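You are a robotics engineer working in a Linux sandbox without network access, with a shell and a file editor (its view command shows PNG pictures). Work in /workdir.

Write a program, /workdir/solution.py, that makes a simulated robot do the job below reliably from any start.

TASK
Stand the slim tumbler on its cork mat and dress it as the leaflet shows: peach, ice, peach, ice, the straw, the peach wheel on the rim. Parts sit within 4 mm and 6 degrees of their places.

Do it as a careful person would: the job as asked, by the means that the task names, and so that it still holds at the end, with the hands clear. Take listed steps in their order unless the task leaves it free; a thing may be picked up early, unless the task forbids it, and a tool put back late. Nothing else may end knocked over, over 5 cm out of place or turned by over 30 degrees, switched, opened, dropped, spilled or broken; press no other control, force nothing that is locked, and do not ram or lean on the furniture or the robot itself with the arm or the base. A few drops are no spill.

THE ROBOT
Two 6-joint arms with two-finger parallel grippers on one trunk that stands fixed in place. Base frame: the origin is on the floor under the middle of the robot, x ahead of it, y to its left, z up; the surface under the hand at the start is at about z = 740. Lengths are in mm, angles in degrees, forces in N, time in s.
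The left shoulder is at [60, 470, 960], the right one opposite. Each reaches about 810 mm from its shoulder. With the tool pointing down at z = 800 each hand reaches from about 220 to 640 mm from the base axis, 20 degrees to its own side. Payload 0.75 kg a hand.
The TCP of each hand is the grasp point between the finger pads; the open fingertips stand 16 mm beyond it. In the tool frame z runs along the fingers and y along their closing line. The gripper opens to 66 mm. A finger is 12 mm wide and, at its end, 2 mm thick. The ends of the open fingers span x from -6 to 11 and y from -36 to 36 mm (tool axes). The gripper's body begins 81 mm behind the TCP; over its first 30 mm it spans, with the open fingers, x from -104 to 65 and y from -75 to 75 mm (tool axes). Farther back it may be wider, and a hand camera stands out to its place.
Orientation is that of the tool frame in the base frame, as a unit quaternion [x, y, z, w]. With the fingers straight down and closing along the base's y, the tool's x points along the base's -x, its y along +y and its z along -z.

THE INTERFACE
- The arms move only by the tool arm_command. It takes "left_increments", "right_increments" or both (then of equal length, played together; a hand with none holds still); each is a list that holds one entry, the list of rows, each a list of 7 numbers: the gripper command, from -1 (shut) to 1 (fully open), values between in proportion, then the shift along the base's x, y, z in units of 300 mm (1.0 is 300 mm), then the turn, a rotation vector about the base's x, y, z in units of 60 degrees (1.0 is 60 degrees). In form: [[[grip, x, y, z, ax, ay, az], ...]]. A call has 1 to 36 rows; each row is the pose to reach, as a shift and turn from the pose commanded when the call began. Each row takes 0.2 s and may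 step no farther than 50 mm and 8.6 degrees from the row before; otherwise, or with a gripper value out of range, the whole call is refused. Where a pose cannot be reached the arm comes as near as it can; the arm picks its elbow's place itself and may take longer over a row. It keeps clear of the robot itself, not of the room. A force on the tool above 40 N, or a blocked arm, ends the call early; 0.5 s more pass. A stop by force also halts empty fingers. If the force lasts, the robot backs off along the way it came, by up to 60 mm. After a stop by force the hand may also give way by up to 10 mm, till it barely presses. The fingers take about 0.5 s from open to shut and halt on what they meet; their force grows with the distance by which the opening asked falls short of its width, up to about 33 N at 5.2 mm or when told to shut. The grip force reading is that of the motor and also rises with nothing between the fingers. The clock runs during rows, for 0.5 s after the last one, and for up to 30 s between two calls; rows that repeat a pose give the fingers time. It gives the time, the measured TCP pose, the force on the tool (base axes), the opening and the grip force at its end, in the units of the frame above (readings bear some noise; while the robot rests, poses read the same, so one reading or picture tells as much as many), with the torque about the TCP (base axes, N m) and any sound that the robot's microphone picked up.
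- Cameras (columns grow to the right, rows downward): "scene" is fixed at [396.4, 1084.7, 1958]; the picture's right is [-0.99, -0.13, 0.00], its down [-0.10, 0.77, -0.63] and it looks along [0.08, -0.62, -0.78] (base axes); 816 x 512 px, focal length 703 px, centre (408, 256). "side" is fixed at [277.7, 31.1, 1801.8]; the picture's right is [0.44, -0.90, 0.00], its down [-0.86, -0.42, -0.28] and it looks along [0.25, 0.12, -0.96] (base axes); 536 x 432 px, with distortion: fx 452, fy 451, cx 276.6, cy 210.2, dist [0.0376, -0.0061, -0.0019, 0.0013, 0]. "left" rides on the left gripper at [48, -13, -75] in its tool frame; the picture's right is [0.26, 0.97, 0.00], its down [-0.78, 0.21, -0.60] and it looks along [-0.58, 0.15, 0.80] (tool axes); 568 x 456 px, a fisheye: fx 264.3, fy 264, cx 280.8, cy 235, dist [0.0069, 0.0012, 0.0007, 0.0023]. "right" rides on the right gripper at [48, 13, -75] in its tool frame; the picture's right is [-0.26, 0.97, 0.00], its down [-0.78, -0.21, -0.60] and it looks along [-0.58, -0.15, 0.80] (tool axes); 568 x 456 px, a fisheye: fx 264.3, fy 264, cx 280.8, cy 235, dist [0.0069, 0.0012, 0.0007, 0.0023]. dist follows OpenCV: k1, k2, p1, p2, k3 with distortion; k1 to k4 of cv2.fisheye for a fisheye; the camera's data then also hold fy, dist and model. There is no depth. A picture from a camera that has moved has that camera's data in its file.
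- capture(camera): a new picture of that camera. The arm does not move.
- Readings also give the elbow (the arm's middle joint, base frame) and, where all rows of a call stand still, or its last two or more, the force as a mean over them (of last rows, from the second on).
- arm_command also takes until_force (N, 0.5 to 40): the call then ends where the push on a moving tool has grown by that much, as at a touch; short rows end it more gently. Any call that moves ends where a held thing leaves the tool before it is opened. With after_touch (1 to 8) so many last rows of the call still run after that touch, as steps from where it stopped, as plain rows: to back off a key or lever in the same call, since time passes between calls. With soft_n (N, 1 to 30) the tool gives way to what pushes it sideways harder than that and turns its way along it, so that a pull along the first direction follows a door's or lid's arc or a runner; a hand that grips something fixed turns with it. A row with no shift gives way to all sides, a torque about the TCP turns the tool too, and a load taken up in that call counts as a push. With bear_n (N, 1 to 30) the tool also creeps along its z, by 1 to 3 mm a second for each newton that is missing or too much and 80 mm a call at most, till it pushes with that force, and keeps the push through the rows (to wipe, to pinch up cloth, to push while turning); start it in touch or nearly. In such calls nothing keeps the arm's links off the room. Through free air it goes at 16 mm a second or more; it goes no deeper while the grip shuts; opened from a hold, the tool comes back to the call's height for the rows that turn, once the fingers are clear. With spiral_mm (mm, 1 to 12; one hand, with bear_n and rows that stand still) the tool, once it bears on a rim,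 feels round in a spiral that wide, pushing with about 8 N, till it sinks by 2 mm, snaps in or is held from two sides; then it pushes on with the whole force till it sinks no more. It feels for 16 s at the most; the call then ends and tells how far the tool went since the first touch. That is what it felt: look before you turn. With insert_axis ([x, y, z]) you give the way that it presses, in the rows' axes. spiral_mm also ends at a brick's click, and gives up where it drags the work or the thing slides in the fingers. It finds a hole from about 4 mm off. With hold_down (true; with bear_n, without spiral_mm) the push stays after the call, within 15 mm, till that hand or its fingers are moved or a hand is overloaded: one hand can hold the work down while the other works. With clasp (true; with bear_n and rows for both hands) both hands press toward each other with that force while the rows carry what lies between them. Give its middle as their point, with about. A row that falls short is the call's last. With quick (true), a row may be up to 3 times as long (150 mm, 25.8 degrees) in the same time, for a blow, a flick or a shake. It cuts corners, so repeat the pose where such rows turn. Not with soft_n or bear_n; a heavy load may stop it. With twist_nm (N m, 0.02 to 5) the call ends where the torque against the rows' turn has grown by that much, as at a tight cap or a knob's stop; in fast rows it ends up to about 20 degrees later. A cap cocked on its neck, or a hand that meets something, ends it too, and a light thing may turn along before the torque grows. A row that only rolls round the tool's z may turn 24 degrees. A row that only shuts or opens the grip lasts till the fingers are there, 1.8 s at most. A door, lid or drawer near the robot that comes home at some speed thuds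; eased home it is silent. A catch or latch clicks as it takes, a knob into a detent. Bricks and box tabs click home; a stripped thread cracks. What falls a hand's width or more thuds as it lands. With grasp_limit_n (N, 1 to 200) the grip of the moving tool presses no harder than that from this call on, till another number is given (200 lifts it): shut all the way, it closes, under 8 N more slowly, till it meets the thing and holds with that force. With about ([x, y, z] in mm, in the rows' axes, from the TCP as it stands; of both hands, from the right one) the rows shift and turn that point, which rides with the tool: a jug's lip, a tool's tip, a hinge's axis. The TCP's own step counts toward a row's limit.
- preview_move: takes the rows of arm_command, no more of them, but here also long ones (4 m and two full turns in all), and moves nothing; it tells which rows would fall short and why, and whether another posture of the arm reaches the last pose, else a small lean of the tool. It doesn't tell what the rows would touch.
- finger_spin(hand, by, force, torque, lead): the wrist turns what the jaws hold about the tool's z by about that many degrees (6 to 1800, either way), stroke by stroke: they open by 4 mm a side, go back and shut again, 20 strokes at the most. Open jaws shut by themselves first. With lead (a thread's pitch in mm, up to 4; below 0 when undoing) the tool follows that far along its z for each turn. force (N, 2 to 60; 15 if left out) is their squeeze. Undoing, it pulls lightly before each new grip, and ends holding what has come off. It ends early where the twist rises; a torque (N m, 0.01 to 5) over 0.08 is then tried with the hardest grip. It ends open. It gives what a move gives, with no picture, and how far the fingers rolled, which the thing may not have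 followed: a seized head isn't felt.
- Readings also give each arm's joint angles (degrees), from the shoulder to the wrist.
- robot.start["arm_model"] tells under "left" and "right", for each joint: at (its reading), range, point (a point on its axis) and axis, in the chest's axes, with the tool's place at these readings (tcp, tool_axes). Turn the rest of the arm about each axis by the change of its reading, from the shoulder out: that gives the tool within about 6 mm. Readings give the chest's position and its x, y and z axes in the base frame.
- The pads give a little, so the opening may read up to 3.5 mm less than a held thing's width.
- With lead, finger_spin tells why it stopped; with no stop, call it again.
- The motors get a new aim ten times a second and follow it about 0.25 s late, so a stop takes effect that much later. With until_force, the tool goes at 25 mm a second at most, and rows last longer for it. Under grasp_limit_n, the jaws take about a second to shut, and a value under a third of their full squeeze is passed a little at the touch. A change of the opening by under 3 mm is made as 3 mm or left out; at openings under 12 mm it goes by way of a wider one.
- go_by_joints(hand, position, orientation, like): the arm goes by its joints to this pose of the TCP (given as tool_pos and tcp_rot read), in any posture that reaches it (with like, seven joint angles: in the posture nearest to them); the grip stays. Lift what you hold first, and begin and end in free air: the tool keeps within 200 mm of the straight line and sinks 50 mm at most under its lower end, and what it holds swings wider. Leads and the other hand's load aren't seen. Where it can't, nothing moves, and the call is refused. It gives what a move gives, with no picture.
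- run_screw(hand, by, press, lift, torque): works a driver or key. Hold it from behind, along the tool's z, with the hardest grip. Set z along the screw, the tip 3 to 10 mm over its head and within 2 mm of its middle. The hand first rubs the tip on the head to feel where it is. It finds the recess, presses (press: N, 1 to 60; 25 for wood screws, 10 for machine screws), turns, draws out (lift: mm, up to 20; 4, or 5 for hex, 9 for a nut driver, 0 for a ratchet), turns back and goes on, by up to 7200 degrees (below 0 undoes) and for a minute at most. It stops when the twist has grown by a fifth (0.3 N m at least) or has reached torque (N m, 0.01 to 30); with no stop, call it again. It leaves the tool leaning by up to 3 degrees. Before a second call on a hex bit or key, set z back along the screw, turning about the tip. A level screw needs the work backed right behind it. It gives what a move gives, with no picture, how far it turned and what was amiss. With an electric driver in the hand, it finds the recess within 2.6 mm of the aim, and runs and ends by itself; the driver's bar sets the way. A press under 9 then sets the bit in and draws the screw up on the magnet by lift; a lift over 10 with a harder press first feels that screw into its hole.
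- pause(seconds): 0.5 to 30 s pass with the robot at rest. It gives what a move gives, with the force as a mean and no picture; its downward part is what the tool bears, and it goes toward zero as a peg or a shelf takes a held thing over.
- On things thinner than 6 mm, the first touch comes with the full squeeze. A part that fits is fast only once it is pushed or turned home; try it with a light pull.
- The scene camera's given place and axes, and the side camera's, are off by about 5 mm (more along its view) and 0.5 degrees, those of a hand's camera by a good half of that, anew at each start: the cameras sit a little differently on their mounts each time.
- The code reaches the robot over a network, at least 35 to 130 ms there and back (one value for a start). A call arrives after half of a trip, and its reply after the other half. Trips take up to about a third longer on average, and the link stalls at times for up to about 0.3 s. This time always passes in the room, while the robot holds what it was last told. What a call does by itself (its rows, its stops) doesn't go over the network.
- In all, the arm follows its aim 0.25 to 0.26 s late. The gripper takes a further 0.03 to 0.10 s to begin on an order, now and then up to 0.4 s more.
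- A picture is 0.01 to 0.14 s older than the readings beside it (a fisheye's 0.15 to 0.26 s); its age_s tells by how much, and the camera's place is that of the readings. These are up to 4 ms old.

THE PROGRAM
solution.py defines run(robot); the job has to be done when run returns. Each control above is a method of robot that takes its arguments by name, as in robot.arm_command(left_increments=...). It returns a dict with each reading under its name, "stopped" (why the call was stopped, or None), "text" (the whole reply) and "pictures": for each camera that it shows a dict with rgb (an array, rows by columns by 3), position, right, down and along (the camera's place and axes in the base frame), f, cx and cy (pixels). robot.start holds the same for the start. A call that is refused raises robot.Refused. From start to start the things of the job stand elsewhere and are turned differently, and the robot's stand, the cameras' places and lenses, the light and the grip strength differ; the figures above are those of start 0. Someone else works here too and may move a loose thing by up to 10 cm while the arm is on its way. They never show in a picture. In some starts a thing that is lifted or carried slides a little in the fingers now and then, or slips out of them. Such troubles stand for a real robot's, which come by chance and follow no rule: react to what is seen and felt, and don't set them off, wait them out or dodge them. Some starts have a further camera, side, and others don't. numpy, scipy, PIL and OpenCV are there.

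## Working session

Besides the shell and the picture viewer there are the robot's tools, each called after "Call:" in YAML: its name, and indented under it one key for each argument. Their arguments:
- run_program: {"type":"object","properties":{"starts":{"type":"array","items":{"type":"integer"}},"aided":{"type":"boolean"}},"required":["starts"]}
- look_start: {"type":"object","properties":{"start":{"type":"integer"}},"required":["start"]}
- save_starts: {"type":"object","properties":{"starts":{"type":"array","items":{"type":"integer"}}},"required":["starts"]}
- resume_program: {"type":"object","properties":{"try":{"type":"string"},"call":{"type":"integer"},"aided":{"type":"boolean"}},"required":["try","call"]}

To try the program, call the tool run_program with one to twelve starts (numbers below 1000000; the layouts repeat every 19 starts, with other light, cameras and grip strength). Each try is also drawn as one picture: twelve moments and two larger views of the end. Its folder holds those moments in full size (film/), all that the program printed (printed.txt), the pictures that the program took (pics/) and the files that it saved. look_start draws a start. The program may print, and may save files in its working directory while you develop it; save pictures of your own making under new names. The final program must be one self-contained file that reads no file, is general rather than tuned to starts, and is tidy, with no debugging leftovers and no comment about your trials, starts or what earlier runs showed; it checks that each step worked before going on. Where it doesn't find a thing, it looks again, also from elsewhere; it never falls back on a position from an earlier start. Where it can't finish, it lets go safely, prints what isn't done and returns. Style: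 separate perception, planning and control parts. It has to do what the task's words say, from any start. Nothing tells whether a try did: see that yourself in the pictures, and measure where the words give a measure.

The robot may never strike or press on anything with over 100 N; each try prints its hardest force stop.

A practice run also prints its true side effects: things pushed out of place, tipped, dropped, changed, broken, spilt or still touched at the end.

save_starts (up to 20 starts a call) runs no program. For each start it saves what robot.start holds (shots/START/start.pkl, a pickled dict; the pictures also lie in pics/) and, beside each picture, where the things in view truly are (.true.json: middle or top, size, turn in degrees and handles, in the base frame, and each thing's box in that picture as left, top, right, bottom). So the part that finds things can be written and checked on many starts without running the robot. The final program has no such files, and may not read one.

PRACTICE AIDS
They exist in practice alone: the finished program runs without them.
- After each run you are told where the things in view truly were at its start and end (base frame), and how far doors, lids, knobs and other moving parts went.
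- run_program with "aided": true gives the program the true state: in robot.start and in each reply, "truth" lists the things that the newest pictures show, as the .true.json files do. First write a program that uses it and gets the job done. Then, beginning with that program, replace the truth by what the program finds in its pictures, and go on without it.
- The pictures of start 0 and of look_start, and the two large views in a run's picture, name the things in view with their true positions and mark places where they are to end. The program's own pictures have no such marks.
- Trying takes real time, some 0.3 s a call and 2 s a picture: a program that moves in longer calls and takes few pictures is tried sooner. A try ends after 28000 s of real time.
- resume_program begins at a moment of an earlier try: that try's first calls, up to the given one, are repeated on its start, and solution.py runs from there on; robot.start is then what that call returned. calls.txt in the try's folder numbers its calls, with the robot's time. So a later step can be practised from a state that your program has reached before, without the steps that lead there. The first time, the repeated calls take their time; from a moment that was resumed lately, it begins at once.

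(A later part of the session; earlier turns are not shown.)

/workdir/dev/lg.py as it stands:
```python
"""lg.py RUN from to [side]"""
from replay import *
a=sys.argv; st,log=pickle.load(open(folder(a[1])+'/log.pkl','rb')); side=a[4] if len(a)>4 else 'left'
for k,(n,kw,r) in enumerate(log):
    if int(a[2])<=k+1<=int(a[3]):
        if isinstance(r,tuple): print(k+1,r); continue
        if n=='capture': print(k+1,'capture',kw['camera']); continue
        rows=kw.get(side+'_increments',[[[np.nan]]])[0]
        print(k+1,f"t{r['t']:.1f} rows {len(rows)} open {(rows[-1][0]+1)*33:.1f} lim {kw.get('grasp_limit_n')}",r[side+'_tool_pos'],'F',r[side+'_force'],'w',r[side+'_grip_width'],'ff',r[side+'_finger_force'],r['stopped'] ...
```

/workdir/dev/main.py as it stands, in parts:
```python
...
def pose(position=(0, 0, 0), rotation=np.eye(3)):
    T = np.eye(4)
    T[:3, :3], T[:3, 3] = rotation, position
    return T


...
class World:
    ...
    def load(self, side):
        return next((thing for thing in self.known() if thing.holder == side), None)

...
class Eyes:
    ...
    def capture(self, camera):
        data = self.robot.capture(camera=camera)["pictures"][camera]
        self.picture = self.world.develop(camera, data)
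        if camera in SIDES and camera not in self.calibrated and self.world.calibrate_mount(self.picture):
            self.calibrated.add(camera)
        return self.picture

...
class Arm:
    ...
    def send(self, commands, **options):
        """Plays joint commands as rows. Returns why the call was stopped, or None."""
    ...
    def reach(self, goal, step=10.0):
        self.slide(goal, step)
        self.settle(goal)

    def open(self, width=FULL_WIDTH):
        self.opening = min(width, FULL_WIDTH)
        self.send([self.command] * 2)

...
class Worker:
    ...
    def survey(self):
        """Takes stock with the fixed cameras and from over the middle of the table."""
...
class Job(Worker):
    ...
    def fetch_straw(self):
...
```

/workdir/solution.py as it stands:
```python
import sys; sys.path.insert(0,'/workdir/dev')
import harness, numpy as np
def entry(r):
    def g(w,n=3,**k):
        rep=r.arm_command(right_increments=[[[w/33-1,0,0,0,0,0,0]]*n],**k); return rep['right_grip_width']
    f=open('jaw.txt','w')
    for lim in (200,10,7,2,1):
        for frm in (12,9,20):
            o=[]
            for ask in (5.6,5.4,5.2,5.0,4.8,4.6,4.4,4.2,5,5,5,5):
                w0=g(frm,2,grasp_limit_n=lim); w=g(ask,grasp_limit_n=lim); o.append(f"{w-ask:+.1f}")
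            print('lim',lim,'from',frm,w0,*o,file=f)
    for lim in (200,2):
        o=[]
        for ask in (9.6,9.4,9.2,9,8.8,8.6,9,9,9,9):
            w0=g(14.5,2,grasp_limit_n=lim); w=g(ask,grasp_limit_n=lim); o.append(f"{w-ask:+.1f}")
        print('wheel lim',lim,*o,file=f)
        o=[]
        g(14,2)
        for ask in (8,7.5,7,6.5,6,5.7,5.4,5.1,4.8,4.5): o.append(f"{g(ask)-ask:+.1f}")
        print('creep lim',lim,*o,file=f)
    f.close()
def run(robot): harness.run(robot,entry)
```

```bash
cd /workdir && cat runs/029_*/jaw.txt
```

```text
lim 200 from 12 12.3 +0.1 +0.0 -0.4 +0.7 +0.3 -0.4 +0.1 +0.6 +0.7 +0.7 +0.4 -0.5
lim 200 from 9 9.0 -0.8 -0.6 +0.2 +0.4 +0.9 -0.1 +0.1 -0.9 -0.2 +0.4 +0.4 +0.4
lim 200 from 20 19.8 +1.0 -0.3 -1.0 -0.2 +0.6 +0.2 +1.0 +0.3 +0.1 -0.5 -0.2 +0.7
lim 10 from 12 11.7 +1.9 +0.3 -0.7 +0.7 -0.3 -0.7 +1.3 +0.0 +0.7 -1.1 +0.7 -1.1
lim 10 from 9 9.9 +0.1 -0.6 +0.2 +1.3 +0.9 -1.3 -0.5 -0.6 +0.1 +1.6 +1.0 -1.4
lim 10 from 20 19.8 +0.1 +0.0 +1.4 +0.7 +0.6 -1.3 +0.7 -0.9 +1.6 +0.4 +1.6 +0.7
lim 7 from 12 11.7 +1.6 +0.0 +0.5 +0.1 +0.9 -0.7 -0.5 +0.3 -1.4 -0.5 +0.7 -1.1
lim 7 from 9 8.4 -0.2 +0.0 +1.1 +0.7 -0.6 +0.2 -1.1 +0.0 +1.0 -1.1 +0.1 +0.7
lim 7 from 20 20.4 -0.2 +1.5 +0.5 -0.2 +0.9 +0.5 -0.5 +0.0 -0.8 -0.2 -0.5 -0.2
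lim 2 from 12 11.7 +0.4 +0.6 +1.1 -0.5 -0.9 -0.7 +0.1 -0.3 +1.0 -0.8 -0.2 +1.0
lim 2 from 9 8.7 +0.7 +0.3 +0.5 -0.2 -0.3 +0.5 -0.5 -0.9 +0.1 -0.5 -0.8 +1.0
lim 2 from 20 20.1 +0.1 +0.9 -0.7 -0.2 -1.2 +0.5 -0.2 +0.3 +0.1 +1.0 -1.1 -1.1
lim 1 from 12 12.0 +0.4 +0.6 +0.8 -0.8 -0.9 -0.7 -0.5 +0.0 -0.2 -0.2 +0.7 -0.8
lim 1 from 9 8.7 +0.4 -0.6 -0.1 -0.5 -0.9 -0.7 +0.4 -1.2 +0.4 -0.2 +0.4 +0.4
lim 1 from 20 20.1 +0.4 +0.6 -1.0 +0.7 -0.3 +0.5 -0.5 -0.3 +0.1 -1.1 -1.1 -0.8
wheel lim 200 +0.6 +0.8 +1.0 -0.9 -0.4 -0.2 +0.0 -0.9 -0.9 -0.6
creep lim 200 +0.4 +0.9 +1.4 +0.4 +0.9 +1.2 +1.5 -0.3 +0.0 +0.3
wheel lim 2 -0.3 +1.1 +0.4 +0.9 -1.0 +0.7 +0.3 -0.3 -0.3 +0.3
creep lim 2 -1.4 -0.9 -0.4 +0.1 +0.6 +0.9 +1.2 +0.9 +1.2 -0.6
lim 200 from 12 12.5 -0.1 -0.6 +0.3 -0.2 +1.0 +0.9 +0.9 +0.1 -0.4 +0.3 -0.7 -0.2
lim 200 from 9 8.2 -0.3 +0.8 +0.8 +0.0 -0.5 -0.3 +0.9 +0.6 -0.4 -0.7 +0.0 +0.8
lim 200 from 20 20.4 -0.1 -0.4 +1.0 -0.7 -0.2 +0.7 +0.2 +1.1 -0.7 -0.2 +0.3 -0.2
lim 10 from 12 12.0 +1.6 +0.6 +0.6 +0.3 -0.7 +0.4 +0.2 +0.1 -0.7 +0.5 -0.9 +0.0
lim 10 from 9 9.6 -0.3 +1.6 -0.4 +0.3 -0.5 +0.9 +0.9 -0.6 +0.3 +0.3 -0.2 -0.2
lim 10 from 20 20.4 -0.1 +0.1 -0.4 +0.5 +1.4 +0.9 +0.4 +1.3 +1.2 +0.5 +1.2 +0.5
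lim 7 from 12 11.8 -0.3 -0.6 +0.8 +1.0 +0.2 +0.0 +0.9 +0.1 -0.4 -1.2 -0.2 +1.0
lim 7 from 9 9.6 -0.1 +0.6 -0.9 -0.7 +0.2 -0.5 +0.4 -0.6 -0.2 -0.4 -0.2 -0.2
lim 7 from 20 19.9 -0.1 +0.1 -0.4 +1.0 +1.7 +0.4 -0.6 -0.6 +0.8 -0.7 -0.2 +1.0
lim 2 from 12 12.5 +0.4 +1.1 -0.2 -0.4 -0.7 -0.5 +0.6 +0.6 +1.0 +0.0 -0.7 -0.7
lim 2 from 9 8.2 -0.1 -0.8 -0.2 +0.3 -0.5 +0.2 -1.0 -0.4 -1.4 +0.3 -0.9 -0.2
lim 2 from 20 20.4 -0.1 +0.8 +0.8 -0.9 -0.7 -0.3 +0.4 -1.1 -0.7 -0.2 +0.3 -0.4
lim 1 from 12 12.5 +0.4 -0.8 +0.8 -0.9 -0.2 -0.5 -0.3 +0.6 +0.8 +0.8 -0.2 +0.0
lim 1 from 9 9.6 -0.1 -0.6 -0.9 -0.7 -0.7 -0.5 -0.1 -0.8 +0.3 +0.5 +0.8 +0.5
lim 1 from 20 19.7 -0.8 -0.1 -0.6 +0.3 +0.0 -1.0 +0.9 +0.4 +0.0 -1.2 -1.2 -0.4
wheel lim 200 -0.7 +0.4 +0.4 +0.4 -0.2 +0.5 -0.6 -0.6 +0.1 -0.8
creep lim 200 +0.4 +0.9 +1.4 +0.2 +0.7 +1.0 +1.3 +1.6 +1.9 -0.7
wheel lim 2 +0.0 +0.7 +0.9 -0.6 -0.6 +0.0 -0.6 +0.6 -0.8 -0.6
creep lim 2 +1.1 -0.8 -0.3 +0.2 +0.7 +1.0 +1.3 +0.9 +1.2 -0.4
```

```bash
cd /workdir && cat > dev/x_straw.py <<'E'
import sys,os; sys.path.insert(0,'/workdir/dev')
import harness, numpy as np
class Fin(Exception): pass
LIM=200
def entry(r):
    import main as m
    J=m.Job(r); J.survey(); arm=J.right; f=open('jaw.txt','w',buffering=1)
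    def pinch(w):
        for ask in (5.4,5.1,4.8,4.5,4.2,3.9,3.6,3.3):
            o=[]
            for k in range(12):
                arm.open(12); arm.opening=ask; st=arm.send([arm.command]*3,grasp_limit_n=LIM); rep=r.log[-1][2]
                o.append((arm.width,rep['right_finger_force']))
                if st or (arm.width<4.7 and o[-1][1]<0.4): break
            print('ask',ask,*[f'{a:.1f}/{b:.1f}' for a,b in sorted(o[:-1])+o[-1:]],st or '',file=f)
            if len(o)<12: break
        arm.open(); raise Fin
    arm.pinch=pinch
    try: J.fetch_straw()
    except Fin: pass
def run(robot): harness.run(robot,entry)
E
cp dev/x_straw.py solution.py
```

```text
(no output)
```

Call:
run_program:
  starts: [0,4,1,3]
  aided: true

```text
start 0: the program ran to its end; ended at 55 s after 36 calls; force stops 0; side effects: pg straw broken; picture: runs/030_start0/film.png
truly, at the start (base frame, mm): rimmed cork mat middle [588.0, 239.0, 745.0], turned -75.0 degrees; slim sugared tumbler middle [538.0, 382.0, 820.0], turned -92.0 degrees; peach piece middle [418.0, 125.0, 764.0], turned -91.0 degrees; ice block middle [678.0, 501.0, 760.0], turned -112.0 degrees; peach piece middle [456.0, 69.0, 764.0], turned -111.0 degrees; ice block middle [647.0, 450.0, 760.0], turned -126.0 degrees; peach wheel middle [418.0, 17.0, 786.0], turned -103.0 degrees; striped straw middle [611.0, -86.0, 841.0], turned -90.0 degrees; garnish board middle [430.0, 65.0, 761.0], turned -103.0 degrees
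truly, at the end (base frame, mm): rimmed cork mat middle [588.0, 239.0, 745.0], turned -75.0 degrees; slim sugared tumbler middle [538.0, 382.0, 820.0], turned -92.0 degrees; peach piece middle [418.0, 125.0, 764.0], turned -91.0 degrees; ice block middle [678.0, 501.0, 760.0], turned -112.0 degrees; peach piece middle [456.0, 69.0, 764.0], turned -111.0 degrees; ice block middle [647.0, 450.0, 760.0], turned -126.0 degrees; peach wheel middle [418.0, 17.0, 786.0], turned -103.0 degrees; striped straw middle [616.0, -85.0, 841.0], turned -76.0 degrees; wooden straw stand middle [610.0, -85.0, 765.0], turned -90.0 degrees; garnish board middle [430.0, 65.0, 761.0], turned -103.0 degrees; leaflet middle [874.0, 166.0, 873.0], turned -107.0 degrees; steel ice pan middle [665.0, 475.0, 746.0], turned -120.0 degrees
calls 36 pics 6 cpu 4

start 4: the program ran to its end; ended at 42 s after 28 calls; force stops 0; side effects: pg straw broken; picture: runs/030_start4/film.png
truly, at the start (base frame, mm): rimmed cork mat middle [574.0, 240.0, 745.0], turned -114.0 degrees; slim sugared tumbler middle [684.0, 384.0, 820.0], turned -123.0 degrees; peach piece middle [458.0, 144.0, 764.0], turned -99.0 degrees; ice block middle [592.0, 536.0, 760.0], turned -95.0 degrees; peach piece middle [489.0, 84.0, 764.0], turned -119.0 degrees; ice block middle [578.0, 479.0, 760.0], turned -109.0 degrees; peach wheel middle [444.0, 37.0, 786.0], turned -111.0 degrees; striped straw middle [574.0, -179.0, 841.0], turned -74.0 degrees; garnish board middle [462.0, 84.0, 761.0], turned -111.0 degrees; wooden straw stand middle [571.0, -178.0, 765.0], turned -74.0 degrees; steel ice pan middle [587.0, 508.0, 746.0], turned -103.0 degrees
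truly, at the end (base frame, mm): rimmed cork mat middle [574.0, 240.0, 745.0], turned -114.0 degrees; slim sugared tumbler middle [684.0, 384.0, 820.0], turned -123.0 degrees; peach piece middle [458.0, 144.0, 764.0], turned -99.0 degrees; ice block middle [592.0, 536.0, 760.0], turned -95.0 degrees; peach piece middle [489.0, 84.0, 764.0], turned -119.0 degrees; ice block middle [578.0, 479.0, 760.0], turned -109.0 degrees; peach wheel middle [444.0, 37.0, 786.0], turned -111.0 degrees; striped straw middle [578.0, -182.0, 841.0], turned -79.0 degrees; wooden straw stand middle [572.0, -179.0, 765.0], turned -74.0 degrees; garnish board middle [462.0, 84.0, 761.0], turned -111.0 degrees; steel ice pan middle [587.0, 508.0, 746.0], turned -103.0 degrees; cocktail cherry middle [396.0, -561.0, 753.0], turned -78.0 degrees; peach cube middle [349.0, -548.0, 753.0], turned -105.0 degrees
calls 28 pics 6 cpu 5

start 1: the program ran to its end; ended at 55 s after 38 calls; force stops 0; side effects: pg straw broken; picture: runs/030_start1/film.png
truly, at the start (base frame, mm): rimmed cork mat middle [581.0, 267.0, 745.0], turned -120.0 degrees; slim sugared tumbler middle [449.0, 379.0, 820.0], turned -112.0 degrees; peach piece middle [429.0, 144.0, 764.0], turned -115.0 degrees; ice block middle [605.0, 595.0, 760.0], turned -78.0 degrees; peach piece middle [442.0, 78.0, 764.0], turned -135.0 degrees; ice block middle [609.0, 535.0, 760.0], turned -92.0 degrees; peach wheel middle [387.0, 45.0, 786.0], turned -127.0 degrees; striped straw middle [571.0, -100.0, 841.0], turned -68.0 degrees; garnish board middle [416.0, 85.0, 761.0], turned -127.0 degrees; wooden straw stand middle [568.0, -100.0, 765.0], turned -68.0 degrees; steel ice pan middle [610.0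, 567.0, 746.0], turned -86.0 degrees
truly, at the end (base frame, mm): rimmed cork mat middle [581.0, 267.0, 745.0], turned -120.0 degrees; slim sugared tumbler middle [449.0, 379.0, 820.0], turned -112.0 degrees; peach piece middle [429.0, 144.0, 764.0], turned -115.0 degrees; ice block middle [605.0, 595.0, 760.0], turned -78.0 degrees; peach piece middle [442.0, 78.0, 764.0], turned -135.0 degrees; ice block middle [609.0, 535.0, 760.0], turned -92.0 degrees; peach wheel middle [387.0, 45.0, 786.0], turned -127.0 degrees; striped straw middle [573.0, -102.0, 841.0], turned -71.0 degrees; wooden straw stand middle [567.0, -99.0, 765.0], turned -68.0 degrees; garnish board middle [416.0, 85.0, 761.0], turned -127.0 degrees; steel ice pan middle [610.0, 567.0, 746.0], turned -86.0 degrees; leaflet middle [865.0, 167.0, 873.0], turned -109.0 degrees
calls 38 pics 6 cpu 4

start 3: the program ran to its end; ended at 63 s after 46 calls; force stops 0; side effects: pg straw broken; picture: runs/030_start3/film.png
truly, at the start (base frame, mm): rimmed cork mat middle [563.0, 213.0, 745.0], turned -118.0 degrees; slim sugared tumbler middle [519.0, 400.0, 820.0], turned -82.0 degrees; peach piece middle [405.0, 117.0, 764.0], turned -127.0 degrees; ice block middle [598.0, 549.0, 760.0], turned -62.0 degrees; peach piece middle [403.0, 49.0, 764.0], turned -147.0 degrees; ice block middle [618.0, 493.0, 760.0], turned -76.0 degrees; peach wheel middle [342.0, 29.0, 786.0], turned -139.0 degrees; striped straw middle [495.0, -83.0, 841.0], turned -134.0 degrees; garnish board middle [380.0, 62.0, 761.0], turned -139.0 degrees; wooden straw stand middle [494.0, -80.0, 765.0], turned -134.0 degrees
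truly, at the end (base frame, mm): rimmed cork mat middle [563.0, 213.0, 745.0], turned -118.0 degrees; slim sugared tumbler middle [519.0, 400.0, 820.0], turned -82.0 degrees; peach piece middle [405.0, 117.0, 764.0], turned -127.0 degrees; ice block middle [598.0, 549.0, 760.0], turned -62.0 degrees; peach piece middle [403.0, 49.0, 764.0], turned -147.0 degrees; ice block middle [618.0, 493.0, 760.0], turned -76.0 degrees; peach wheel middle [342.0, 29.0, 786.0], turned -139.0 degrees; striped straw middle [499.0, -86.0, 841.0], turned -143.0 degrees; wooden straw stand middle [498.0, -81.0, 765.0], turned -136.0 degrees; garnish board middle [380.0, 62.0, 761.0], turned -139.0 degrees; steel ice pan middle [610.0, 523.0, 746.0], turned -70.0 degrees; leaflet middle [867.0, 157.0, 873.0], turned -105.0 degrees
calls 46 pics 6 cpu 5
```

```bash
cd /workdir && tail -n 20 runs/030_*/jaw.txt
```

```text
==> runs/030_start0/jaw.txt <==
ask 5.4 6.0/0.0 6.0/0.1 6.0/0.1 6.0/0.1 6.0/0.1 6.0/0.1 6.0/0.1 4.5/0.2 

==> runs/030_start1/jaw.txt <==
ask 5.4 5.0/0.1 5.5/0.0 5.9/0.0 6.1/0.1 6.1/0.1 6.1/0.1 6.3/0.1 4.4/0.0 

==> runs/030_start3/jaw.txt <==
ask 5.4 5.0/0.0 5.0/0.1 5.4/0.2 5.8/0.0 5.8/0.0 5.8/0.0 5.8/0.0 5.8/0.0 5.8/0.0 6.1/0.0 4.3/0.0 

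==> runs/030_start4/jaw.txt <==
ask 5.4 5.3/0.0 5.8/0.0 5.8/0.1 4.6/0.1 
```

```bash
cd /workdir && cat > dev/x_jaw.py <<'E'
import sys; sys.path.insert(0,'/workdir/dev')
import harness, numpy as np
def entry(r):
    def g(w,n=3,**k):
        rep=r.arm_command(right_increments=[[[w/33-1,0,0,0,0,0,0]]*n],**k); return rep
    f=open('jaw.txt','w',buffering=1)
    print(r.preview_move(right_increments=[[[1,0,0,0,0,0,0]]]).keys(),file=f)
    s=1
    for lim,frm,ask in [(200,66,5),(200,12,5),(200,12,5),(2,66,5),(2,66,5),(2,66,0),(2,30,5),(2,12,5),(2,12,5),(2,12,0),(7,66,5),(2,66,30),(2,30,20)]:
        t0=g(frm,3,grasp_limit_n=lim)['t']; s=-s
        rep=r.arm_command(right_increments=[[[ask/33-1,0,0,s*3/300,0,0,0]]],grasp_limit_n=lim)
        o=[(rep['t']-t0,rep['right_grip_width'],rep['right_finger_force'])]
        for k in range(9):
            rep=r.capture(camera='side'); o.append((rep['t']-t0,rep['right_grip_width'],rep['right_finger_force']))
        print(lim,frm,ask,*[f'{a:.2f}:{b:.1f}/{c:.1f}' for a,b,c in o],file=f)
def run(robot): harness.run(robot,entry)
E
cp dev/x_jaw.py solution.py
```

```text
(no output)
```

Call:
run_program:
  starts: [0]
  aided: true

```text
start 0: the program ran to its end; ended at 3 s after 4 calls; force stops 0; side effects: none; picture: runs/031_start0/film.png
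truly, at the start (base frame, mm): rimmed cork mat middle [588.0, 239.0, 745.0], turned -75.0 degrees; slim sugared tumbler middle [538.0, 382.0, 820.0], turned -92.0 degrees; peach piece middle [418.0, 125.0, 764.0], turned -91.0 degrees; ice block middle [678.0, 501.0, 760.0], turned -112.0 degrees; peach piece middle [456.0, 69.0, 764.0], turned -111.0 degrees; ice block middle [647.0, 450.0, 760.0], turned -126.0 degrees; peach wheel middle [418.0, 17.0, 786.0], turned -103.0 degrees; striped straw middle [611.0, -86.0, 841.0], turned -90.0 degrees; garnish board middle [430.0, 65.0, 761.0], turned -103.0 degrees
truly, at the end (base frame, mm): rimmed cork mat middle [588.0, 239.0, 745.0], turned -75.0 degrees; slim sugared tumbler middle [538.0, 382.0, 820.0], turned -92.0 degrees; peach piece middle [418.0, 125.0, 764.0], turned -91.0 degrees; ice block middle [678.0, 501.0, 760.0], turned -112.0 degrees; peach piece middle [456.0, 69.0, 764.0], turned -111.0 degrees; ice block middle [647.0, 450.0, 760.0], turned -126.0 degrees; peach wheel middle [418.0, 17.0, 786.0], turned -103.0 degrees; striped straw middle [611.0, -86.0, 841.0], turned -90.0 degrees; garnish board middle [430.0, 65.0, 761.0], turned -103.0 degrees; wooden straw stand middle [609.0, -84.0, 765.0], turned -90.0 degrees
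Traceback (most recent call last):
  File "/workdir/dev/harness.py", line 23, in run
    try: (entry or main.run)(r)
         ~~~~~~~~~~~~~~~~~~~^^^
  File "solution.py", line 14, in entry
    rep=r.capture(camera='side'); o.append((rep['t']-t0,rep['right_grip_width'],rep['right_finger_force']))
                                            ~~~^^^^^
KeyError: 't'
calls 4 pics 1 cpu 0
```

```bash
cd /workdir && cat runs/031_*/jaw.txt; python - <<'E'
import pickle
st,log=pickle.load(open('/workdir/runs/031_start0/log.pkl','rb'))
print(log[2][2]['text'])
E
```

```text
dict_keys(['stopped', 'text', 'every row is in reach', 'truth', 'pictures'])
t: 2.7
left_tool_pos: [246.8, 774.6, 1002.4]
left_tcp_rot: [-0.001, 1.0, -0.011, -0.006]
left_force: [-1.8, -3.0, -1.2]
left_moment: [0.24, -0.1, -0.04]
left_grip_width: 66.0
left_finger_force: 0.1
left_joint angles: [-58.5, 1.5, 0.0, 99.3, 0.0, 80.6, -58.4]
left_elbow: [95.2, 527.1, 1258.0]
right_tool_pos: [286.5, -37.6, 1073.2]
right_tcp_rot: [-0.002, 1.0, -0.007, -0.003]
right_force: [3.5, 5.5, 3.2]
right_moment: [-0.16, 0.21, 0.03]
right_grip_width: 4.2
right_finger_force: 0.1
right_joint angles: [62.3, 30.4, 0.0, 43.3, 0.0, 107.2, 62.1]
right_elbow: [154.1, -290.0, 1189.1]
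right joints allow a turn about the tool's z of: [110.0, -230.0]
chest position: [0.0, 0.1, 960.0]
chest axes: [[1.0, 0.0, 0.0], [0.0, 1.0, 0.0], [0.0, 0.0, 1.0]]
```

```bash
cd /workdir && cat > dev/x_jaw.py <<'E'
import sys; sys.path.insert(0,'/workdir/dev')
import harness, numpy as np
def entry(r):
    def g(w,n=3,**k):
        rep=r.arm_command(right_increments=[[[w/33-1,0,0,0,0,0,0]]*n],**k); return rep
    f=open('jaw.txt','w',buffering=1)
    s=1
    for lim,ask in [(200,5),(2,5),(2,0),(1,0),(7,0)]:
        out=[]
        for frm in (9,12,14,16,18,20,23,26,29,32,36,40,45,50,58,66):
            t0=g(frm,3,grasp_limit_n=lim)['t']; o=[]
            for k in range(3):
                s=-s
                rep=r.arm_command(right_increments=[[[ask/33-1,0,0,s*3/300,0,0,0]]])
                o.append(f"{rep['right_grip_width']:.1f}"+(f"/{rep['right_finger_force']:.0f}" if rep['right_finger_force']>.5 else ''))
            out.append(f"{frm}:"+','.join(o))
        print(lim,ask,round(rep['t']-t0,1),*out,file=f)
def run(robot): harness.run(robot,entry)
E
cp dev/x_jaw.py solution.py
```

```text
(no output)
```

Call:
run_program:
  starts: [0]
  aided: true

```text
start 0: the program ran to its end; ended at 337 s after 320 calls; force stops 0; side effects: none; picture: runs/032_start0/film.png
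truly, at the start (base frame, mm): rimmed cork mat middle [588.0, 239.0, 745.0], turned -75.0 degrees; slim sugared tumbler middle [538.0, 382.0, 820.0], turned -92.0 degrees; peach piece middle [418.0, 125.0, 764.0], turned -91.0 degrees; ice block middle [678.0, 501.0, 760.0], turned -112.0 degrees; peach piece middle [456.0, 69.0, 764.0], turned -111.0 degrees; ice block middle [647.0, 450.0, 760.0], turned -126.0 degrees; peach wheel middle [418.0, 17.0, 786.0], turned -103.0 degrees; striped straw middle [611.0, -86.0, 841.0], turned -90.0 degrees; garnish board middle [430.0, 65.0, 761.0], turned -103.0 degrees
truly, at the end (base frame, mm): rimmed cork mat middle [588.0, 239.0, 745.0], turned -75.0 degrees; slim sugared tumbler middle [538.0, 382.0, 820.0], turned -92.0 degrees; peach piece middle [418.0, 125.0, 764.0], turned -91.0 degrees; ice block middle [678.0, 501.0, 760.0], turned -112.0 degrees; peach piece middle [456.0, 69.0, 764.0], turned -111.0 degrees; ice block middle [647.0, 450.0, 760.0], turned -126.0 degrees; peach wheel middle [418.0, 17.0, 786.0], turned -103.0 degrees; striped straw middle [611.0, -86.0, 841.0], turned -90.0 degrees; garnish board middle [430.0, 65.0, 761.0], turned -103.0 degrees
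calls 320 pics 0 cpu 0
```

```bash
cd /workdir && cat runs/032_*/jaw.txt
```

```text
200 5 2.8 9:5.1,5.1,5.1 12:4.5,4.5,4.5 14:4.8,4.8,4.8 16:5.7,5.7,5.7 18:5.4,5.4,5.4 20:4.8,4.8,4.8 23:5.4,5.4,5.4 26:4.8,4.8,4.8 29:5.7,5.7,5.7 32:5.4,5.4,5.4 36:5.1,5.1,5.1 40:6.0,6.0,6.0 45:6.0,6.0,6.0 50:4.5,4.5,4.5 58:6.0,6.0,6.0 66:4.2,4.2,4.2
2 5 2.9 9:4.5,4.5,4.5 12:6.0,6.0,6.0 14:3.9,3.9,3.9 16:3.9,3.9,3.9 18:6.0,6.0,6.0 20:4.2,4.2,4.2 23:4.5,4.5,4.5 26:4.8,4.8,4.8 29:12.9,4.2,4.2 32:14.4,6.0,6.0 36:20.1,6.0,6.0 40:24.0,12.0,4.5 45:34.5,22.5,4.8 50:32.4,11.7,6.0 58:39.0,27.0,15.3 66:48.3,36.0,24.0
2 0 3.1 9:0.3,0.3,0.3 12:0.0/25,0.0/25,0.0/26 14:0.0/7,0.0/6,0.0/7 16:0.0,0.0,0.0 18:6.0,0.0/6,0.0/6 20:9.9,0.0/20,0.0/19 23:0.0/19,0.0/19,0.0/19 26:3.9,0.0/19,0.0/19 29:12.9,0.0/19,0.0/19 32:18.9,4.2,0.0/19 36:26.1,14.1,0.0/6 40:30.3,13.2,0.0/18 45:33.9,13.8,0.0/9 50:37.2,25.2,13.2 58:48.0,36.0,24.9 66:47.4,31.8,20.4
1 0 3.0 9:0.0/23,0.0/23,0.0/24 12:0.0,0.0,0.0 14:0.0/19,0.0/19,0.0/19 16:0.0,0.0,0.0 18:0.0/6,0.0/6,0.0/6 20:3.9,0.0/19,0.0/20 23:2.4,0.0/20,0.0/19 26:0.0/19,0.0/19,0.0/20 29:12.9,0.0/20,0.0/19 32:0.0/19,0.0/19,0.0/19 36:11.1,0.0/6,0.0/6 40:4.2,0.0/18,0.0/18 45:25.8,5.7,0.0/9 50:37.2,25.2,13.2 58:48.0,36.0,24.0 66:54.0,39.0,24.0
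7 0 3.6 9:0.6,0.6,0.6 12:0.0,0.0,0.0 14:0.0/20,0.0/19,0.0/19 16:0.0/19,0.0/19,0.0/19 18:8.1,0.3,0.3 20:6.3,0.0/4,0.0/4 23:11.1,0.0/6,0.0/6 26:9.9,0.0/19,0.0/20 29:12.9,0.0/19,0.0/19 32:18.9,0.0/19,0.0/20 36:27.0,15.0,0.3 40:24.3,8.4,0.9 45:33.3,21.3,8.4 50:35.1,23.1,11.1 58:40.5,25.5,13.5 66:46.8,31.8,13.8
```

```bash
cd /workdir && cat > dev/x_straw.py <<'E'
import sys,os; sys.path.insert(0,'/workdir/dev')
import harness, numpy as np
class Fin(Exception): pass
PLAN=[(2,8,4.8),(2,8,4.4),(1,8,4.4),(2,20,4.6),(2,12,4.8),(2,12,4.4),(200,8,4.6)]
def entry(r):
    import main as m
    J=m.Job(r); J.survey(); arm=J.right; f=open('jaw.txt','w',buffering=1)
    def pinch(w):
        for lim,frm,ask in PLAN:
            o=[]; arm.send([arm.command],grasp_limit_n=lim)
            for k in range(12):
                arm.open(frm); w0=arm.width; t0=r.log[-1][2]['t']; arm.opening=ask; st=arm.send([arm.command]*3); rep=r.log[-1][2]
                o.append((arm.width,rep['right_finger_force'],w0))
                bad=st or (arm.width<4.6 and o[-1][1]<0.4)
                if bad: break
            print(lim,frm,ask,':',*[f'{c:.0f}>{a:.1f}/{b:.1f}' for a,b,c in sorted(o[:-1])+o[-1:]],'BAD' if bad else '',st and 'stop',file=f)
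            if bad: break
        arm.open(); raise Fin
    arm.pinch=pinch
    try: J.fetch_straw()
    except Fin: pass
def run(robot): harness.run(robot,entry)
E
cp dev/x_straw.py solution.py
```

```text
(no output)
```

Call:
run_program:
  starts: [0,4]
  aided: true

```text
start 0: the program ran to its end; ended at 53 s after 36 calls; force stops 0; side effects: pg straw broken; picture: runs/033_start0/film.png
truly, at the start (base frame, mm): rimmed cork mat middle [588.0, 239.0, 745.0], turned -75.0 degrees; slim sugared tumbler middle [538.0, 382.0, 820.0], turned -92.0 degrees; peach piece middle [418.0, 125.0, 764.0], turned -91.0 degrees; ice block middle [678.0, 501.0, 760.0], turned -112.0 degrees; peach piece middle [456.0, 69.0, 764.0], turned -111.0 degrees; ice block middle [647.0, 450.0, 760.0], turned -126.0 degrees; peach wheel middle [418.0, 17.0, 786.0], turned -103.0 degrees; striped straw middle [611.0, -86.0, 841.0], turned -90.0 degrees; garnish board middle [430.0, 65.0, 761.0], turned -103.0 degrees
truly, at the end (base frame, mm): rimmed cork mat middle [588.0, 239.0, 745.0], turned -75.0 degrees; slim sugared tumbler middle [538.0, 382.0, 820.0], turned -92.0 degrees; peach piece middle [418.0, 125.0, 764.0], turned -91.0 degrees; ice block middle [678.0, 501.0, 760.0], turned -112.0 degrees; peach piece middle [456.0, 69.0, 764.0], turned -111.0 degrees; ice block middle [647.0, 450.0, 760.0], turned -126.0 degrees; peach wheel middle [418.0, 17.0, 786.0], turned -103.0 degrees; striped straw middle [613.0, -87.0, 841.0], turned -82.0 degrees; wooden straw stand middle [609.0, -84.0, 765.0], turned -90.0 degrees; garnish board middle [430.0, 65.0, 761.0], turned -103.0 degrees; leaflet middle [874.0, 166.0, 873.0], turned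 -107.0 degrees; steel ice pan middle [665.0, 475.0, 746.0], turned -120.0 degrees
calls 36 pics 6 cpu 4

start 4: the program ran to its end; ended at 248 s after 197 calls; force stops 0; side effects: none; picture: runs/033_start4/film.png
truly, at the start (base frame, mm): rimmed cork mat middle [574.0, 240.0, 745.0], turned -114.0 degrees; slim sugared tumbler middle [684.0, 384.0, 820.0], turned -123.0 degrees; peach piece middle [458.0, 144.0, 764.0], turned -99.0 degrees; ice block middle [592.0, 536.0, 760.0], turned -95.0 degrees; peach piece middle [489.0, 84.0, 764.0], turned -119.0 degrees; ice block middle [578.0, 479.0, 760.0], turned -109.0 degrees; peach wheel middle [444.0, 37.0, 786.0], turned -111.0 degrees; striped straw middle [574.0, -179.0, 841.0], turned -74.0 degrees; garnish board middle [462.0, 84.0, 761.0], turned -111.0 degrees; wooden straw stand middle [571.0, -178.0, 765.0], turned -74.0 degrees; steel ice pan middle [587.0, 508.0, 746.0], turned -103.0 degrees
truly, at the end (base frame, mm): rimmed cork mat middle [574.0, 240.0, 745.0], turned -114.0 degrees; slim sugared tumbler middle [684.0, 384.0, 820.0], turned -123.0 degrees; peach piece middle [458.0, 144.0, 764.0], turned -99.0 degrees; ice block middle [592.0, 536.0, 760.0], turned -95.0 degrees; peach piece middle [489.0, 84.0, 764.0], turned -119.0 degrees; ice block middle [578.0, 479.0, 760.0], turned -109.0 degrees; peach wheel middle [444.0, 37.0, 786.0], turned -111.0 degrees; striped straw middle [574.0, -183.0, 841.0], turned -84.0 degrees; wooden straw stand middle [573.0, -178.0, 765.0], turned -75.0 degrees; garnish board middle [462.0, 84.0, 761.0], turned -111.0 degrees; steel ice pan middle [587.0, 508.0, 746.0], turned -103.0 degrees; cocktail cherry middle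 [396.0, -561.0, 753.0], turned -78.0 degrees; peach cube middle [349.0, -548.0, 753.0], turned -105.0 degrees
calls 197 pics 6 cpu 4
```

```bash
cd /workdir && tail -n 20 runs/033_*/jaw.txt
```

```text
==> runs/033_start0/jaw.txt <==
2 8 4.8 : 8>4.8/0.0 8>4.8/0.0 8>4.8/0.0 8>5.7/0.1 8>4.5/0.0 BAD None

==> runs/033_start4/jaw.txt <==
2 8 4.8 : 8>4.6/0.9 7>4.6/2.1 7>4.6/2.1 7>4.6/2.3 8>4.8/2.0 7>5.0/0.1 7>5.3/0.0 7>5.5/0.0 7>5.8/0.0 7>5.8/0.1 7>5.8/0.1 8>5.8/0.1  None
2 8 4.4 : 9>4.3/2.3 7>4.3/2.9 7>4.3/3.0 9>4.6/1.0 9>4.6/1.5 9>4.6/2.0 9>4.6/2.3 9>4.8/0.0 7>5.3/0.1 7>5.5/0.0 8>5.5/0.1 9>4.6/0.9  None
1 8 4.4 : 7>4.3/1.7 8>4.3/2.0 9>4.3/2.1 7>4.3/2.6 8>4.3/2.6 8>4.3/2.7 8>4.3/2.9 9>4.6/1.0 9>4.6/1.3 9>4.6/1.9 7>5.0/0.0 9>4.6/1.6  None
2 20 4.6 : 19>4.6/0.4 20>4.6/0.6 20>4.6/0.8 20>4.6/0.8 19>4.6/0.9 20>4.6/0.9 20>4.6/1.2 20>4.6/1.4 20>5.0/0.0 20>5.0/0.0 20>5.0/0.1 20>4.6/1.5  None
2 12 4.8 : 12>4.3/1.7 12>4.3/2.0 12>4.6/0.6 12>4.6/0.6 12>4.6/1.0 12>4.6/1.3 12>4.6/1.4 12>4.6/1.7 12>5.0/0.0 12>5.3/0.1 12>5.5/0.0 12>5.8/0.1  None
2 12 4.4 : 12>4.3/0.9 12>4.3/2.0 12>4.3/2.4 12>4.3/2.4 12>4.6/0.3 12>4.6/0.9 12>4.6/0.9 12>4.6/1.0 12>4.6/1.2 12>4.6/1.4 12>5.0/0.0 12>5.3/0.0  None
200 8 4.6 : 8>4.3/1.4 9>4.3/1.7 7>4.3/1.8 7>4.3/2.1 8>4.6/0.9 8>4.6/1.6 9>5.0/0.1 9>5.0/0.1 9>5.0/0.1 8>5.3/0.0 9>5.3/0.0 8>4.8/0.0  None
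```

```bash
cd /workdir && python - <<'E'
import pickle,glob
for d in sorted(glob.glob('runs/030_*')+glob.glob('runs/033_start0')+['runs/028_start0','runs/028_start4']):
    st,log=pickle.load(open(d+'/log.pkl','rb')); base=set(log[2][2].keys()) if log[2][0]!='capture' else set()
    keys=set(); out=[]
    for k,(n,kw,r) in enumerate(log):
        if n=='arm_command' and isinstance(r,dict):
            for l in r['text'].split('\n'):
                if not l.startswith(('t:','left','right','chest')): out.append((k+1,l[:110]))
    print(d,out)
st,log=pickle.load(open('runs/028_start0/log.pkl','rb'))
for c in (252,255): print([t for t in log[c-1][2]['truth'] if 'straw' in t['name']])
E
cd dev; python lg.py 33/0 22 36 right | cut -c1-150;  python lg.py 30/4 20 28 right | cut -c1-150
```

```text
runs/028_start0 [(90, 'heard: thud'), (143, 'heard: thud'), (254, 'stopped in row 3 (right hand): the held thing left the tool; the commanded pose is now the measured one')]
runs/028_start4 [(23, 'stopped in row 5 (left hand): the held thing left the tool; the commanded pose is now the measured one'), (114, 'heard: thud'), (159, 'heard: thud'), (276, 'stopped in row 3 (right hand): the held thing left the tool; the commanded pose is now the measured one')]
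runs/030_start0 []
runs/030_start1 []
runs/030_start3 []
runs/030_start4 []
runs/033_start0 []
[{'name': 'striped straw', 'centre': [611.0, -86.0, 841.0], 'size': [6.0, 6.0, 190.0], 'yaw': -90.0, 'tilt': 2, 'foot_top_z': [746.0, 936.0]}, {'name': 'wooden straw stand', 'centre': [609.0, -84.0, 765.0], 'size': [50.0, 50.0, 50.0], 'yaw': -90.0, 'tilt': 0, 'foot_top_z': [740.0, 790.0]}]
[{'name': 'striped straw', 'centre': [612.0, -86.0, 841.0], 'size': [6.0, 6.0, 190.0], 'yaw': -88.0, 'tilt': 3, 'foot_top_z': [746.0, 936.0]}, {'name': 'wooden straw stand', 'centre': [609.0, -84.0, 765.0], 'size': [50.0, 50.0, 50.0], 'yaw': -90.0, 'tilt': 0, 'foot_top_z': [740.0, 790.0]}]
22 t36.2 rows 2 open 40.0 lim None [616.9, -102.3, 860.2] F [14.2, 5.2, -6.5] w 39.9 ff 0.0 
23 t37.2 rows 2 open 40.0 lim None [614.2, -101.9, 857.9] F [1.1, -0.1, 3.4] w 39.9 ff 0.0 
24 t38.1 rows 2 open 40.0 lim None [614.6, -103.3, 854.8] F [-3.9, -1.7, 4.2] w 39.9 ff 0.0 
25 t38.9 rows 1 open 40.0 lim 2 [614.6, -103.4, 854.4] F [-3.7, -2.1, 3.5] w 39.9 ff 0.1 
26 t41.8 rows 2 open 8.0 lim None [615.3, -104.5, 851.0] F [-7.2, -2.5, 2.7] w 8.1 ff 0.1 
27 t43.5 rows 3 open 4.8 lim None [614.9, -104.4, 850.5] F [-7.9, -3.2, 3.7] w 5.7 ff 0.1 
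28 t44.5 rows 2 open 8.0 lim None [615.4, -104.8, 850.5] F [-1.2, -0.3, 1.6] w 7.5 ff 0.0 
29 t45.7 rows 3 open 4.8 lim None [615.3, -104.8, 850.3] F [-1.2, 0.2, 0.5] w 4.8 ff 0.0 
30 t46.6 rows 2 open 8.0 lim None [615.2, -104.6, 849.6] F [-6.8, -2.5, 3.0] w 7.5 ff 0.0 
31 t47.8 rows 3 open 4.8 lim None [615.9, -104.6, 851.4] F [0.2, -1.2, 1.9] w 4.8 ff 0.0 
32 t48.7 rows 2 open 8.0 lim None [615.9, -104.7, 851.3] F [-2.4, 0.1, 2.6] w 7.8 ff 0.1 
33 t49.9 rows 3 open 4.8 lim None [615.9, -104.7, 851.1] F [-2.2, -0.8, 1.8] w 4.8 ff 0.0 
34 t50.8 rows 2 open 8.0 lim None [615.8, -104.7, 851.0] F [-1.2, 0.5, 1.5] w 7.5 ff 0.0 
35 t52.0 rows 3 open 4.8 lim None [615.7, -104.9, 850.6] F [-1.4, 0.3, 2.6] w 4.5 ff 0.0 
36 t53.4 rows 2 open 66.0 lim None [615.5, -104.9, 850.3] F [-0.3, -0.5, 0.3] w 65.7 ff 0.0 
20 t31.7 rows 2 open 12.0 lim None [573.3, -195.4, 845.7] F [8.9, 2.6, -6.4] w 12.0 ff 0.1 
21 t33.3 rows 3 open 5.4 lim 200 [573.2, -195.3, 845.9] F [7.0, 2.0, -6.1] w 5.8 ff 0.0 
22 t34.4 rows 2 open 12.0 lim None [573.3, -195.2, 846.1] F [6.8, 2.2, -6.8] w 11.8 ff 0.1 
23 t35.8 rows 3 open 5.4 lim 200 [573.2, -195.2, 846.3] F [8.1, 3.5, -7.4] w 5.8 ff 0.1 
24 t36.9 rows 2 open 12.0 lim None [573.1, -195.2, 846.5] F [5.7, 0.9, -5.3] w 11.8 ff 0.0 
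25 t38.1 rows 3 open 5.4 lim 200 [572.6, -195.3, 846.8] F [6.7, 2.3, -4.9] w 5.3 ff 0.0 
26 t39.3 rows 2 open 12.0 lim None [572.2, -195.3, 846.3] F [7.5, 2.2, -7.9] w 12.2 ff 0.1 
27 t40.7 rows 3 open 5.4 lim 200 [572.1, -195.3, 846.5] F [3.7, 2.2, -5.7] w 4.6 ff 0.1 
28 t42.0 rows 2 open 66.0 lim None [572.1, -195.3, 846.8] F [3.1, 1.0, -4.7] w 66.0 ff 0.1 
```

```bash
cd /workdir && cat > dev/x_straw.py <<'E'
import sys,os; sys.path.insert(0,'/workdir/dev')
import harness, numpy as np
class Fin(Exception): pass
PLAN=[(2,8,4.5,8),(200,8,4.5,8),(200,12,4.5,12),(200,20,4.5,12),(200,40,4.5,12)]
def entry(r):
    import main as m
    J=m.Job(r); J.survey(); arm=J.right; f=open('jaw.txt','w',buffering=1)
    x=[t['centre'][0] for t in r.start['truth'] if t['name']=='striped straw'][0]
    def tr():
        rep=r.capture(camera='right'); return [(t['centre'][:2],t['tilt']) for t in rep['truth'] if 'straw' in t['name']]
    def squeeze(w):
        print(tr(),file=f)
        for lim,frm,ask,n in PLAN:
            o=[]; arm.send([arm.command],grasp_limit_n=lim)
            for k in range(n):
                arm.open(frm); w0=arm.width; arm.opening=ask; st=arm.send([arm.command]*3); rep=r.log[-1][2]
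                o.append((arm.width,rep['right_finger_force'],w0))
                bad=st or (arm.width<4.4 and o[-1][1]<0.4)
                if bad: break
            print(lim,frm,ask,':',*[f'{a:.1f}/{b:.1f}' for a,b,c in o],'BAD' if bad else '',st and 'stop',tr(),file=f)
            if bad: break
        arm.open(); raise Fin
    def push(w):
        T=arm.tool; print('push',tr(),file=f)
        for dy in (4,-4,6,-6):
            arm.reach(T@m.pose((0,dy,0))); arm.open(9); print(dy,arm.width,tr(),file=f); arm.open(40)
        raise Fin
    arm.pinch=squeeze if x in (574,611) else push
    try: J.fetch_straw()
    except Fin: pass
def run(robot): harness.run(robot,entry)
E
cp dev/x_straw.py solution.py
```

```text
(no output)
```

Call:
run_program:
  starts: [4,1]
  aided: true

```text
start 4: the program ran to its end; ended at 158 s after 123 calls; force stops 0; side effects: pg straw broken; picture: runs/034_start4/film.png
truly, at the start (base frame, mm): rimmed cork mat middle [574.0, 240.0, 745.0], turned -114.0 degrees; slim sugared tumbler middle [684.0, 384.0, 820.0], turned -123.0 degrees; peach piece middle [458.0, 144.0, 764.0], turned -99.0 degrees; ice block middle [592.0, 536.0, 760.0], turned -95.0 degrees; peach piece middle [489.0, 84.0, 764.0], turned -119.0 degrees; ice block middle [578.0, 479.0, 760.0], turned -109.0 degrees; peach wheel middle [444.0, 37.0, 786.0], turned -111.0 degrees; striped straw middle [574.0, -179.0, 841.0], turned -74.0 degrees; garnish board middle [462.0, 84.0, 761.0], turned -111.0 degrees; wooden straw stand middle [571.0, -178.0, 765.0], turned -74.0 degrees; steel ice pan middle [587.0, 508.0, 746.0], turned -103.0 degrees
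truly, at the end (base frame, mm): rimmed cork mat middle [574.0, 240.0, 745.0], turned -114.0 degrees; slim sugared tumbler middle [684.0, 384.0, 820.0], turned -123.0 degrees; peach piece middle [458.0, 144.0, 764.0], turned -99.0 degrees; ice block middle [592.0, 536.0, 760.0], turned -95.0 degrees; peach piece middle [489.0, 84.0, 764.0], turned -119.0 degrees; ice block middle [578.0, 479.0, 760.0], turned -109.0 degrees; peach wheel middle [444.0, 37.0, 786.0], turned -111.0 degrees; striped straw middle [570.0, -183.0, 841.0], turned -83.0 degrees; wooden straw stand middle [570.0, -179.0, 765.0], turned -71.0 degrees; garnish board middle [462.0, 84.0, 761.0], turned -111.0 degrees; steel ice pan middle [587.0, 508.0, 746.0], turned -103.0 degrees; cocktail cherry middle [396.0, -561.0, 753.0], turned -78.0 degrees; peach cube middle [349.0, -548.0, 753.0], turned -105.0 degrees
calls 123 pics 12 cpu 5

start 1: the program ran to its end; ended at 67 s after 57 calls; force stops 0; side effects: none; picture: runs/034_start1/film.png
truly, at the start (base frame, mm): rimmed cork mat middle [581.0, 267.0, 745.0], turned -120.0 degrees; slim sugared tumbler middle [449.0, 379.0, 820.0], turned -112.0 degrees; peach piece middle [429.0, 144.0, 764.0], turned -115.0 degrees; ice block middle [605.0, 595.0, 760.0], turned -78.0 degrees; peach piece middle [442.0, 78.0, 764.0], turned -135.0 degrees; ice block middle [609.0, 535.0, 760.0], turned -92.0 degrees; peach wheel middle [387.0, 45.0, 786.0], turned -127.0 degrees; striped straw middle [571.0, -100.0, 841.0], turned -68.0 degrees; garnish board middle [416.0, 85.0, 761.0], turned -127.0 degrees; wooden straw stand middle [568.0, -100.0, 765.0], turned -68.0 degrees; steel ice pan middle [610.0, 567.0,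 746.0], turned -86.0 degrees
truly, at the end (base frame, mm): rimmed cork mat middle [581.0, 267.0, 745.0], turned -120.0 degrees; slim sugared tumbler middle [449.0, 379.0, 820.0], turned -112.0 degrees; peach piece middle [429.0, 144.0, 764.0], turned -115.0 degrees; ice block middle [605.0, 595.0, 760.0], turned -78.0 degrees; peach piece middle [442.0, 78.0, 764.0], turned -135.0 degrees; ice block middle [609.0, 535.0, 760.0], turned -92.0 degrees; peach wheel middle [387.0, 45.0, 786.0], turned -127.0 degrees; striped straw middle [575.0, -104.0, 841.0], turned -76.0 degrees; wooden straw stand middle [571.0, -102.0, 765.0], turned -67.0 degrees; garnish board middle [416.0, 85.0, 761.0], turned -127.0 degrees; steel ice pan middle [610.0, 567.0, 746.0], turned -86.0 degrees; leaflet middle [865.0, 167.0, 873.0], turned -109.0 degrees
calls 57 pics 11 cpu 5
```

```bash
cd /workdir && tail -n 20 runs/034_*/jaw.txt
```

```text
==> runs/034_start1/jaw.txt <==
push [([571.0, -100.0], 2), ([568.0, -100.0], 0)]
4 8.0 [([566.0, -102.0], 2), ([568.0, -100.0], 0)]
-4 8.0 [([575.0, -103.0], 4), ([570.0, -102.0], 0)]
6 8.0 [([566.0, -99.0], 4), ([570.0, -102.0], 0)]
-6 8.0 [([575.0, -104.0], 4), ([571.0, -102.0], 0)]

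==> runs/034_start4/jaw.txt <==
[([574.0, -179.0], 2), ([571.0, -178.0], 0)]
2 8 4.5 : 4.6/2.5 5.0/0.0 4.6/2.2 4.3/2.8 4.6/1.9 4.3/2.4 4.3/1.8 4.6/1.0  None [([574.0, -179.0], 1), ([572.0, -179.0], 0)]
200 8 4.5 : 4.3/2.0 4.3/2.4 5.5/0.1 5.3/0.1 4.8/0.4 4.8/0.0 4.8/0.4 5.0/0.0  None [([572.0, -183.0], 4), ([572.0, -179.0], 0)]
200 12 4.5 : 4.6/1.7 4.8/0.2 4.3/2.3 4.8/0.2 4.3/1.7 4.8/0.1 4.3/2.6 4.8/0.0 4.3/3.1 4.8/0.5 5.5/0.1 4.8/0.1  None [([571.0, -183.0], 3), ([572.0, -179.0], 0)]
200 20 4.5 : 4.3/2.1 4.8/0.1 4.3/2.8 4.8/0.3 4.3/3.1 4.8/0.2 5.5/0.0 4.8/0.0 4.3/2.9 4.8/0.1 4.3/2.9 4.8/0.1  None [([572.0, -183.0], 3), ([572.0, -179.0], 0)]
200 40 4.5 : 5.5/0.0 4.8/0.1 3.8/0.4 3.8/0.1 BAD None [([570.0, -183.0], 3), ([570.0, -179.0], 0)]
```

```bash
cd /workdir && cat runs/026_start2/dbg.txt | cut -c1-200 | tail -9; cd dev; python - <<'E'
import pickle,numpy as np
np.set_printoptions(precision=1,suppress=True)
for d,rng in (('030_start4',(17,22)),('033_start4',(17,24)),('034_start4',(17,25)),('030_start0',(18,24)),('030_start1',(18,24)),('030_start3',(19,25))):
    st,log=pickle.load(open(f'../runs/{d}/log.pkl','rb'))
    print(d)
    for k in range(*rng):
        n,kw,r=log[k-1]
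        print(' ',k,n[:3],*( (r['right_tool_pos'],r['right_grip_width'],r['right_finger_force']) if n!='capture' else ()),end=';')
    print()
E
```

```text
030_start4
  17 arm [575.9, -194.8, 846.1] 40.1 0.1;  18 cap;  19 arm [573.4, -195.4, 845.5] 40.1 0.0;  20 arm [573.3, -195.4, 845.7] 12.0 0.1;  21 arm [573.2, -195.3, 845.9] 5.8 0.0;
033_start4
  17 arm [574.8, -197.3, 846.3] 40.1 0.1;  18 arm [575.9, -197.5, 847.3] 40.1 0.1;  19 arm [573.8, -196.7, 846.7] 40.1 0.1;  20 cap;  21 arm [572.4, -197.1, 847.2] 40.1 0.1;  22 arm [572.3, -197.1, 847.3] 40.1 0.1;  23 arm [571.2, -197.1, 847.6] 7.2 0.0;
034_start4
  17 arm [573.9, -195.0, 845.0] 40.1 0.0;  18 arm [574.9, -193.1, 846.5] 40.1 0.0;  19 arm [578.5, -194.9, 849.2] 40.1 0.1;  20 arm [575.0, -194.7, 846.6] 40.1 0.1;  21 cap;  22 arm [574.4, -196.8, 845.8] 40.1 0.1;  23 arm [572.3, -197.0, 846.7] 40.1 0.2;  24 cap;
030_start0
  18 cap;  19 arm [613.5, -104.1, 854.7] 39.9 0.1;  20 arm [613.9, -104.3, 854.9] 12.0 0.0;  21 arm [614.6, -104.3, 856.1] 6.0 0.1;  22 arm [614.7, -104.2, 856.6] 12.0 0.1;  23 arm [614.8, -104.0, 857.3] 6.0 0.1;
030_start1
  18 arm [576.1, -112.4, 853.8] 39.9 0.0;  19 cap;  20 arm [577.3, -113.2, 854.4] 39.9 0.1;  21 arm [573.3, -113.1, 851.8] 39.9 0.1;  22 arm [573.9, -113.2, 852.5] 12.0 0.1;  23 arm [573.4, -113.2, 852.2] 6.1 0.1;
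030_start3
  19 arm [497.8, -98.3, 847.8] 40.0 0.1;  20 arm [498.8, -98.6, 846.7] 40.0 0.0;  21 cap;  22 arm [497.3, -97.4, 847.6] 40.0 0.2;  23 arm [499.4, -97.3, 850.0] 40.0 0.1;  24 arm [499.4, -97.3, 850.8] 11.9 0.1;
```

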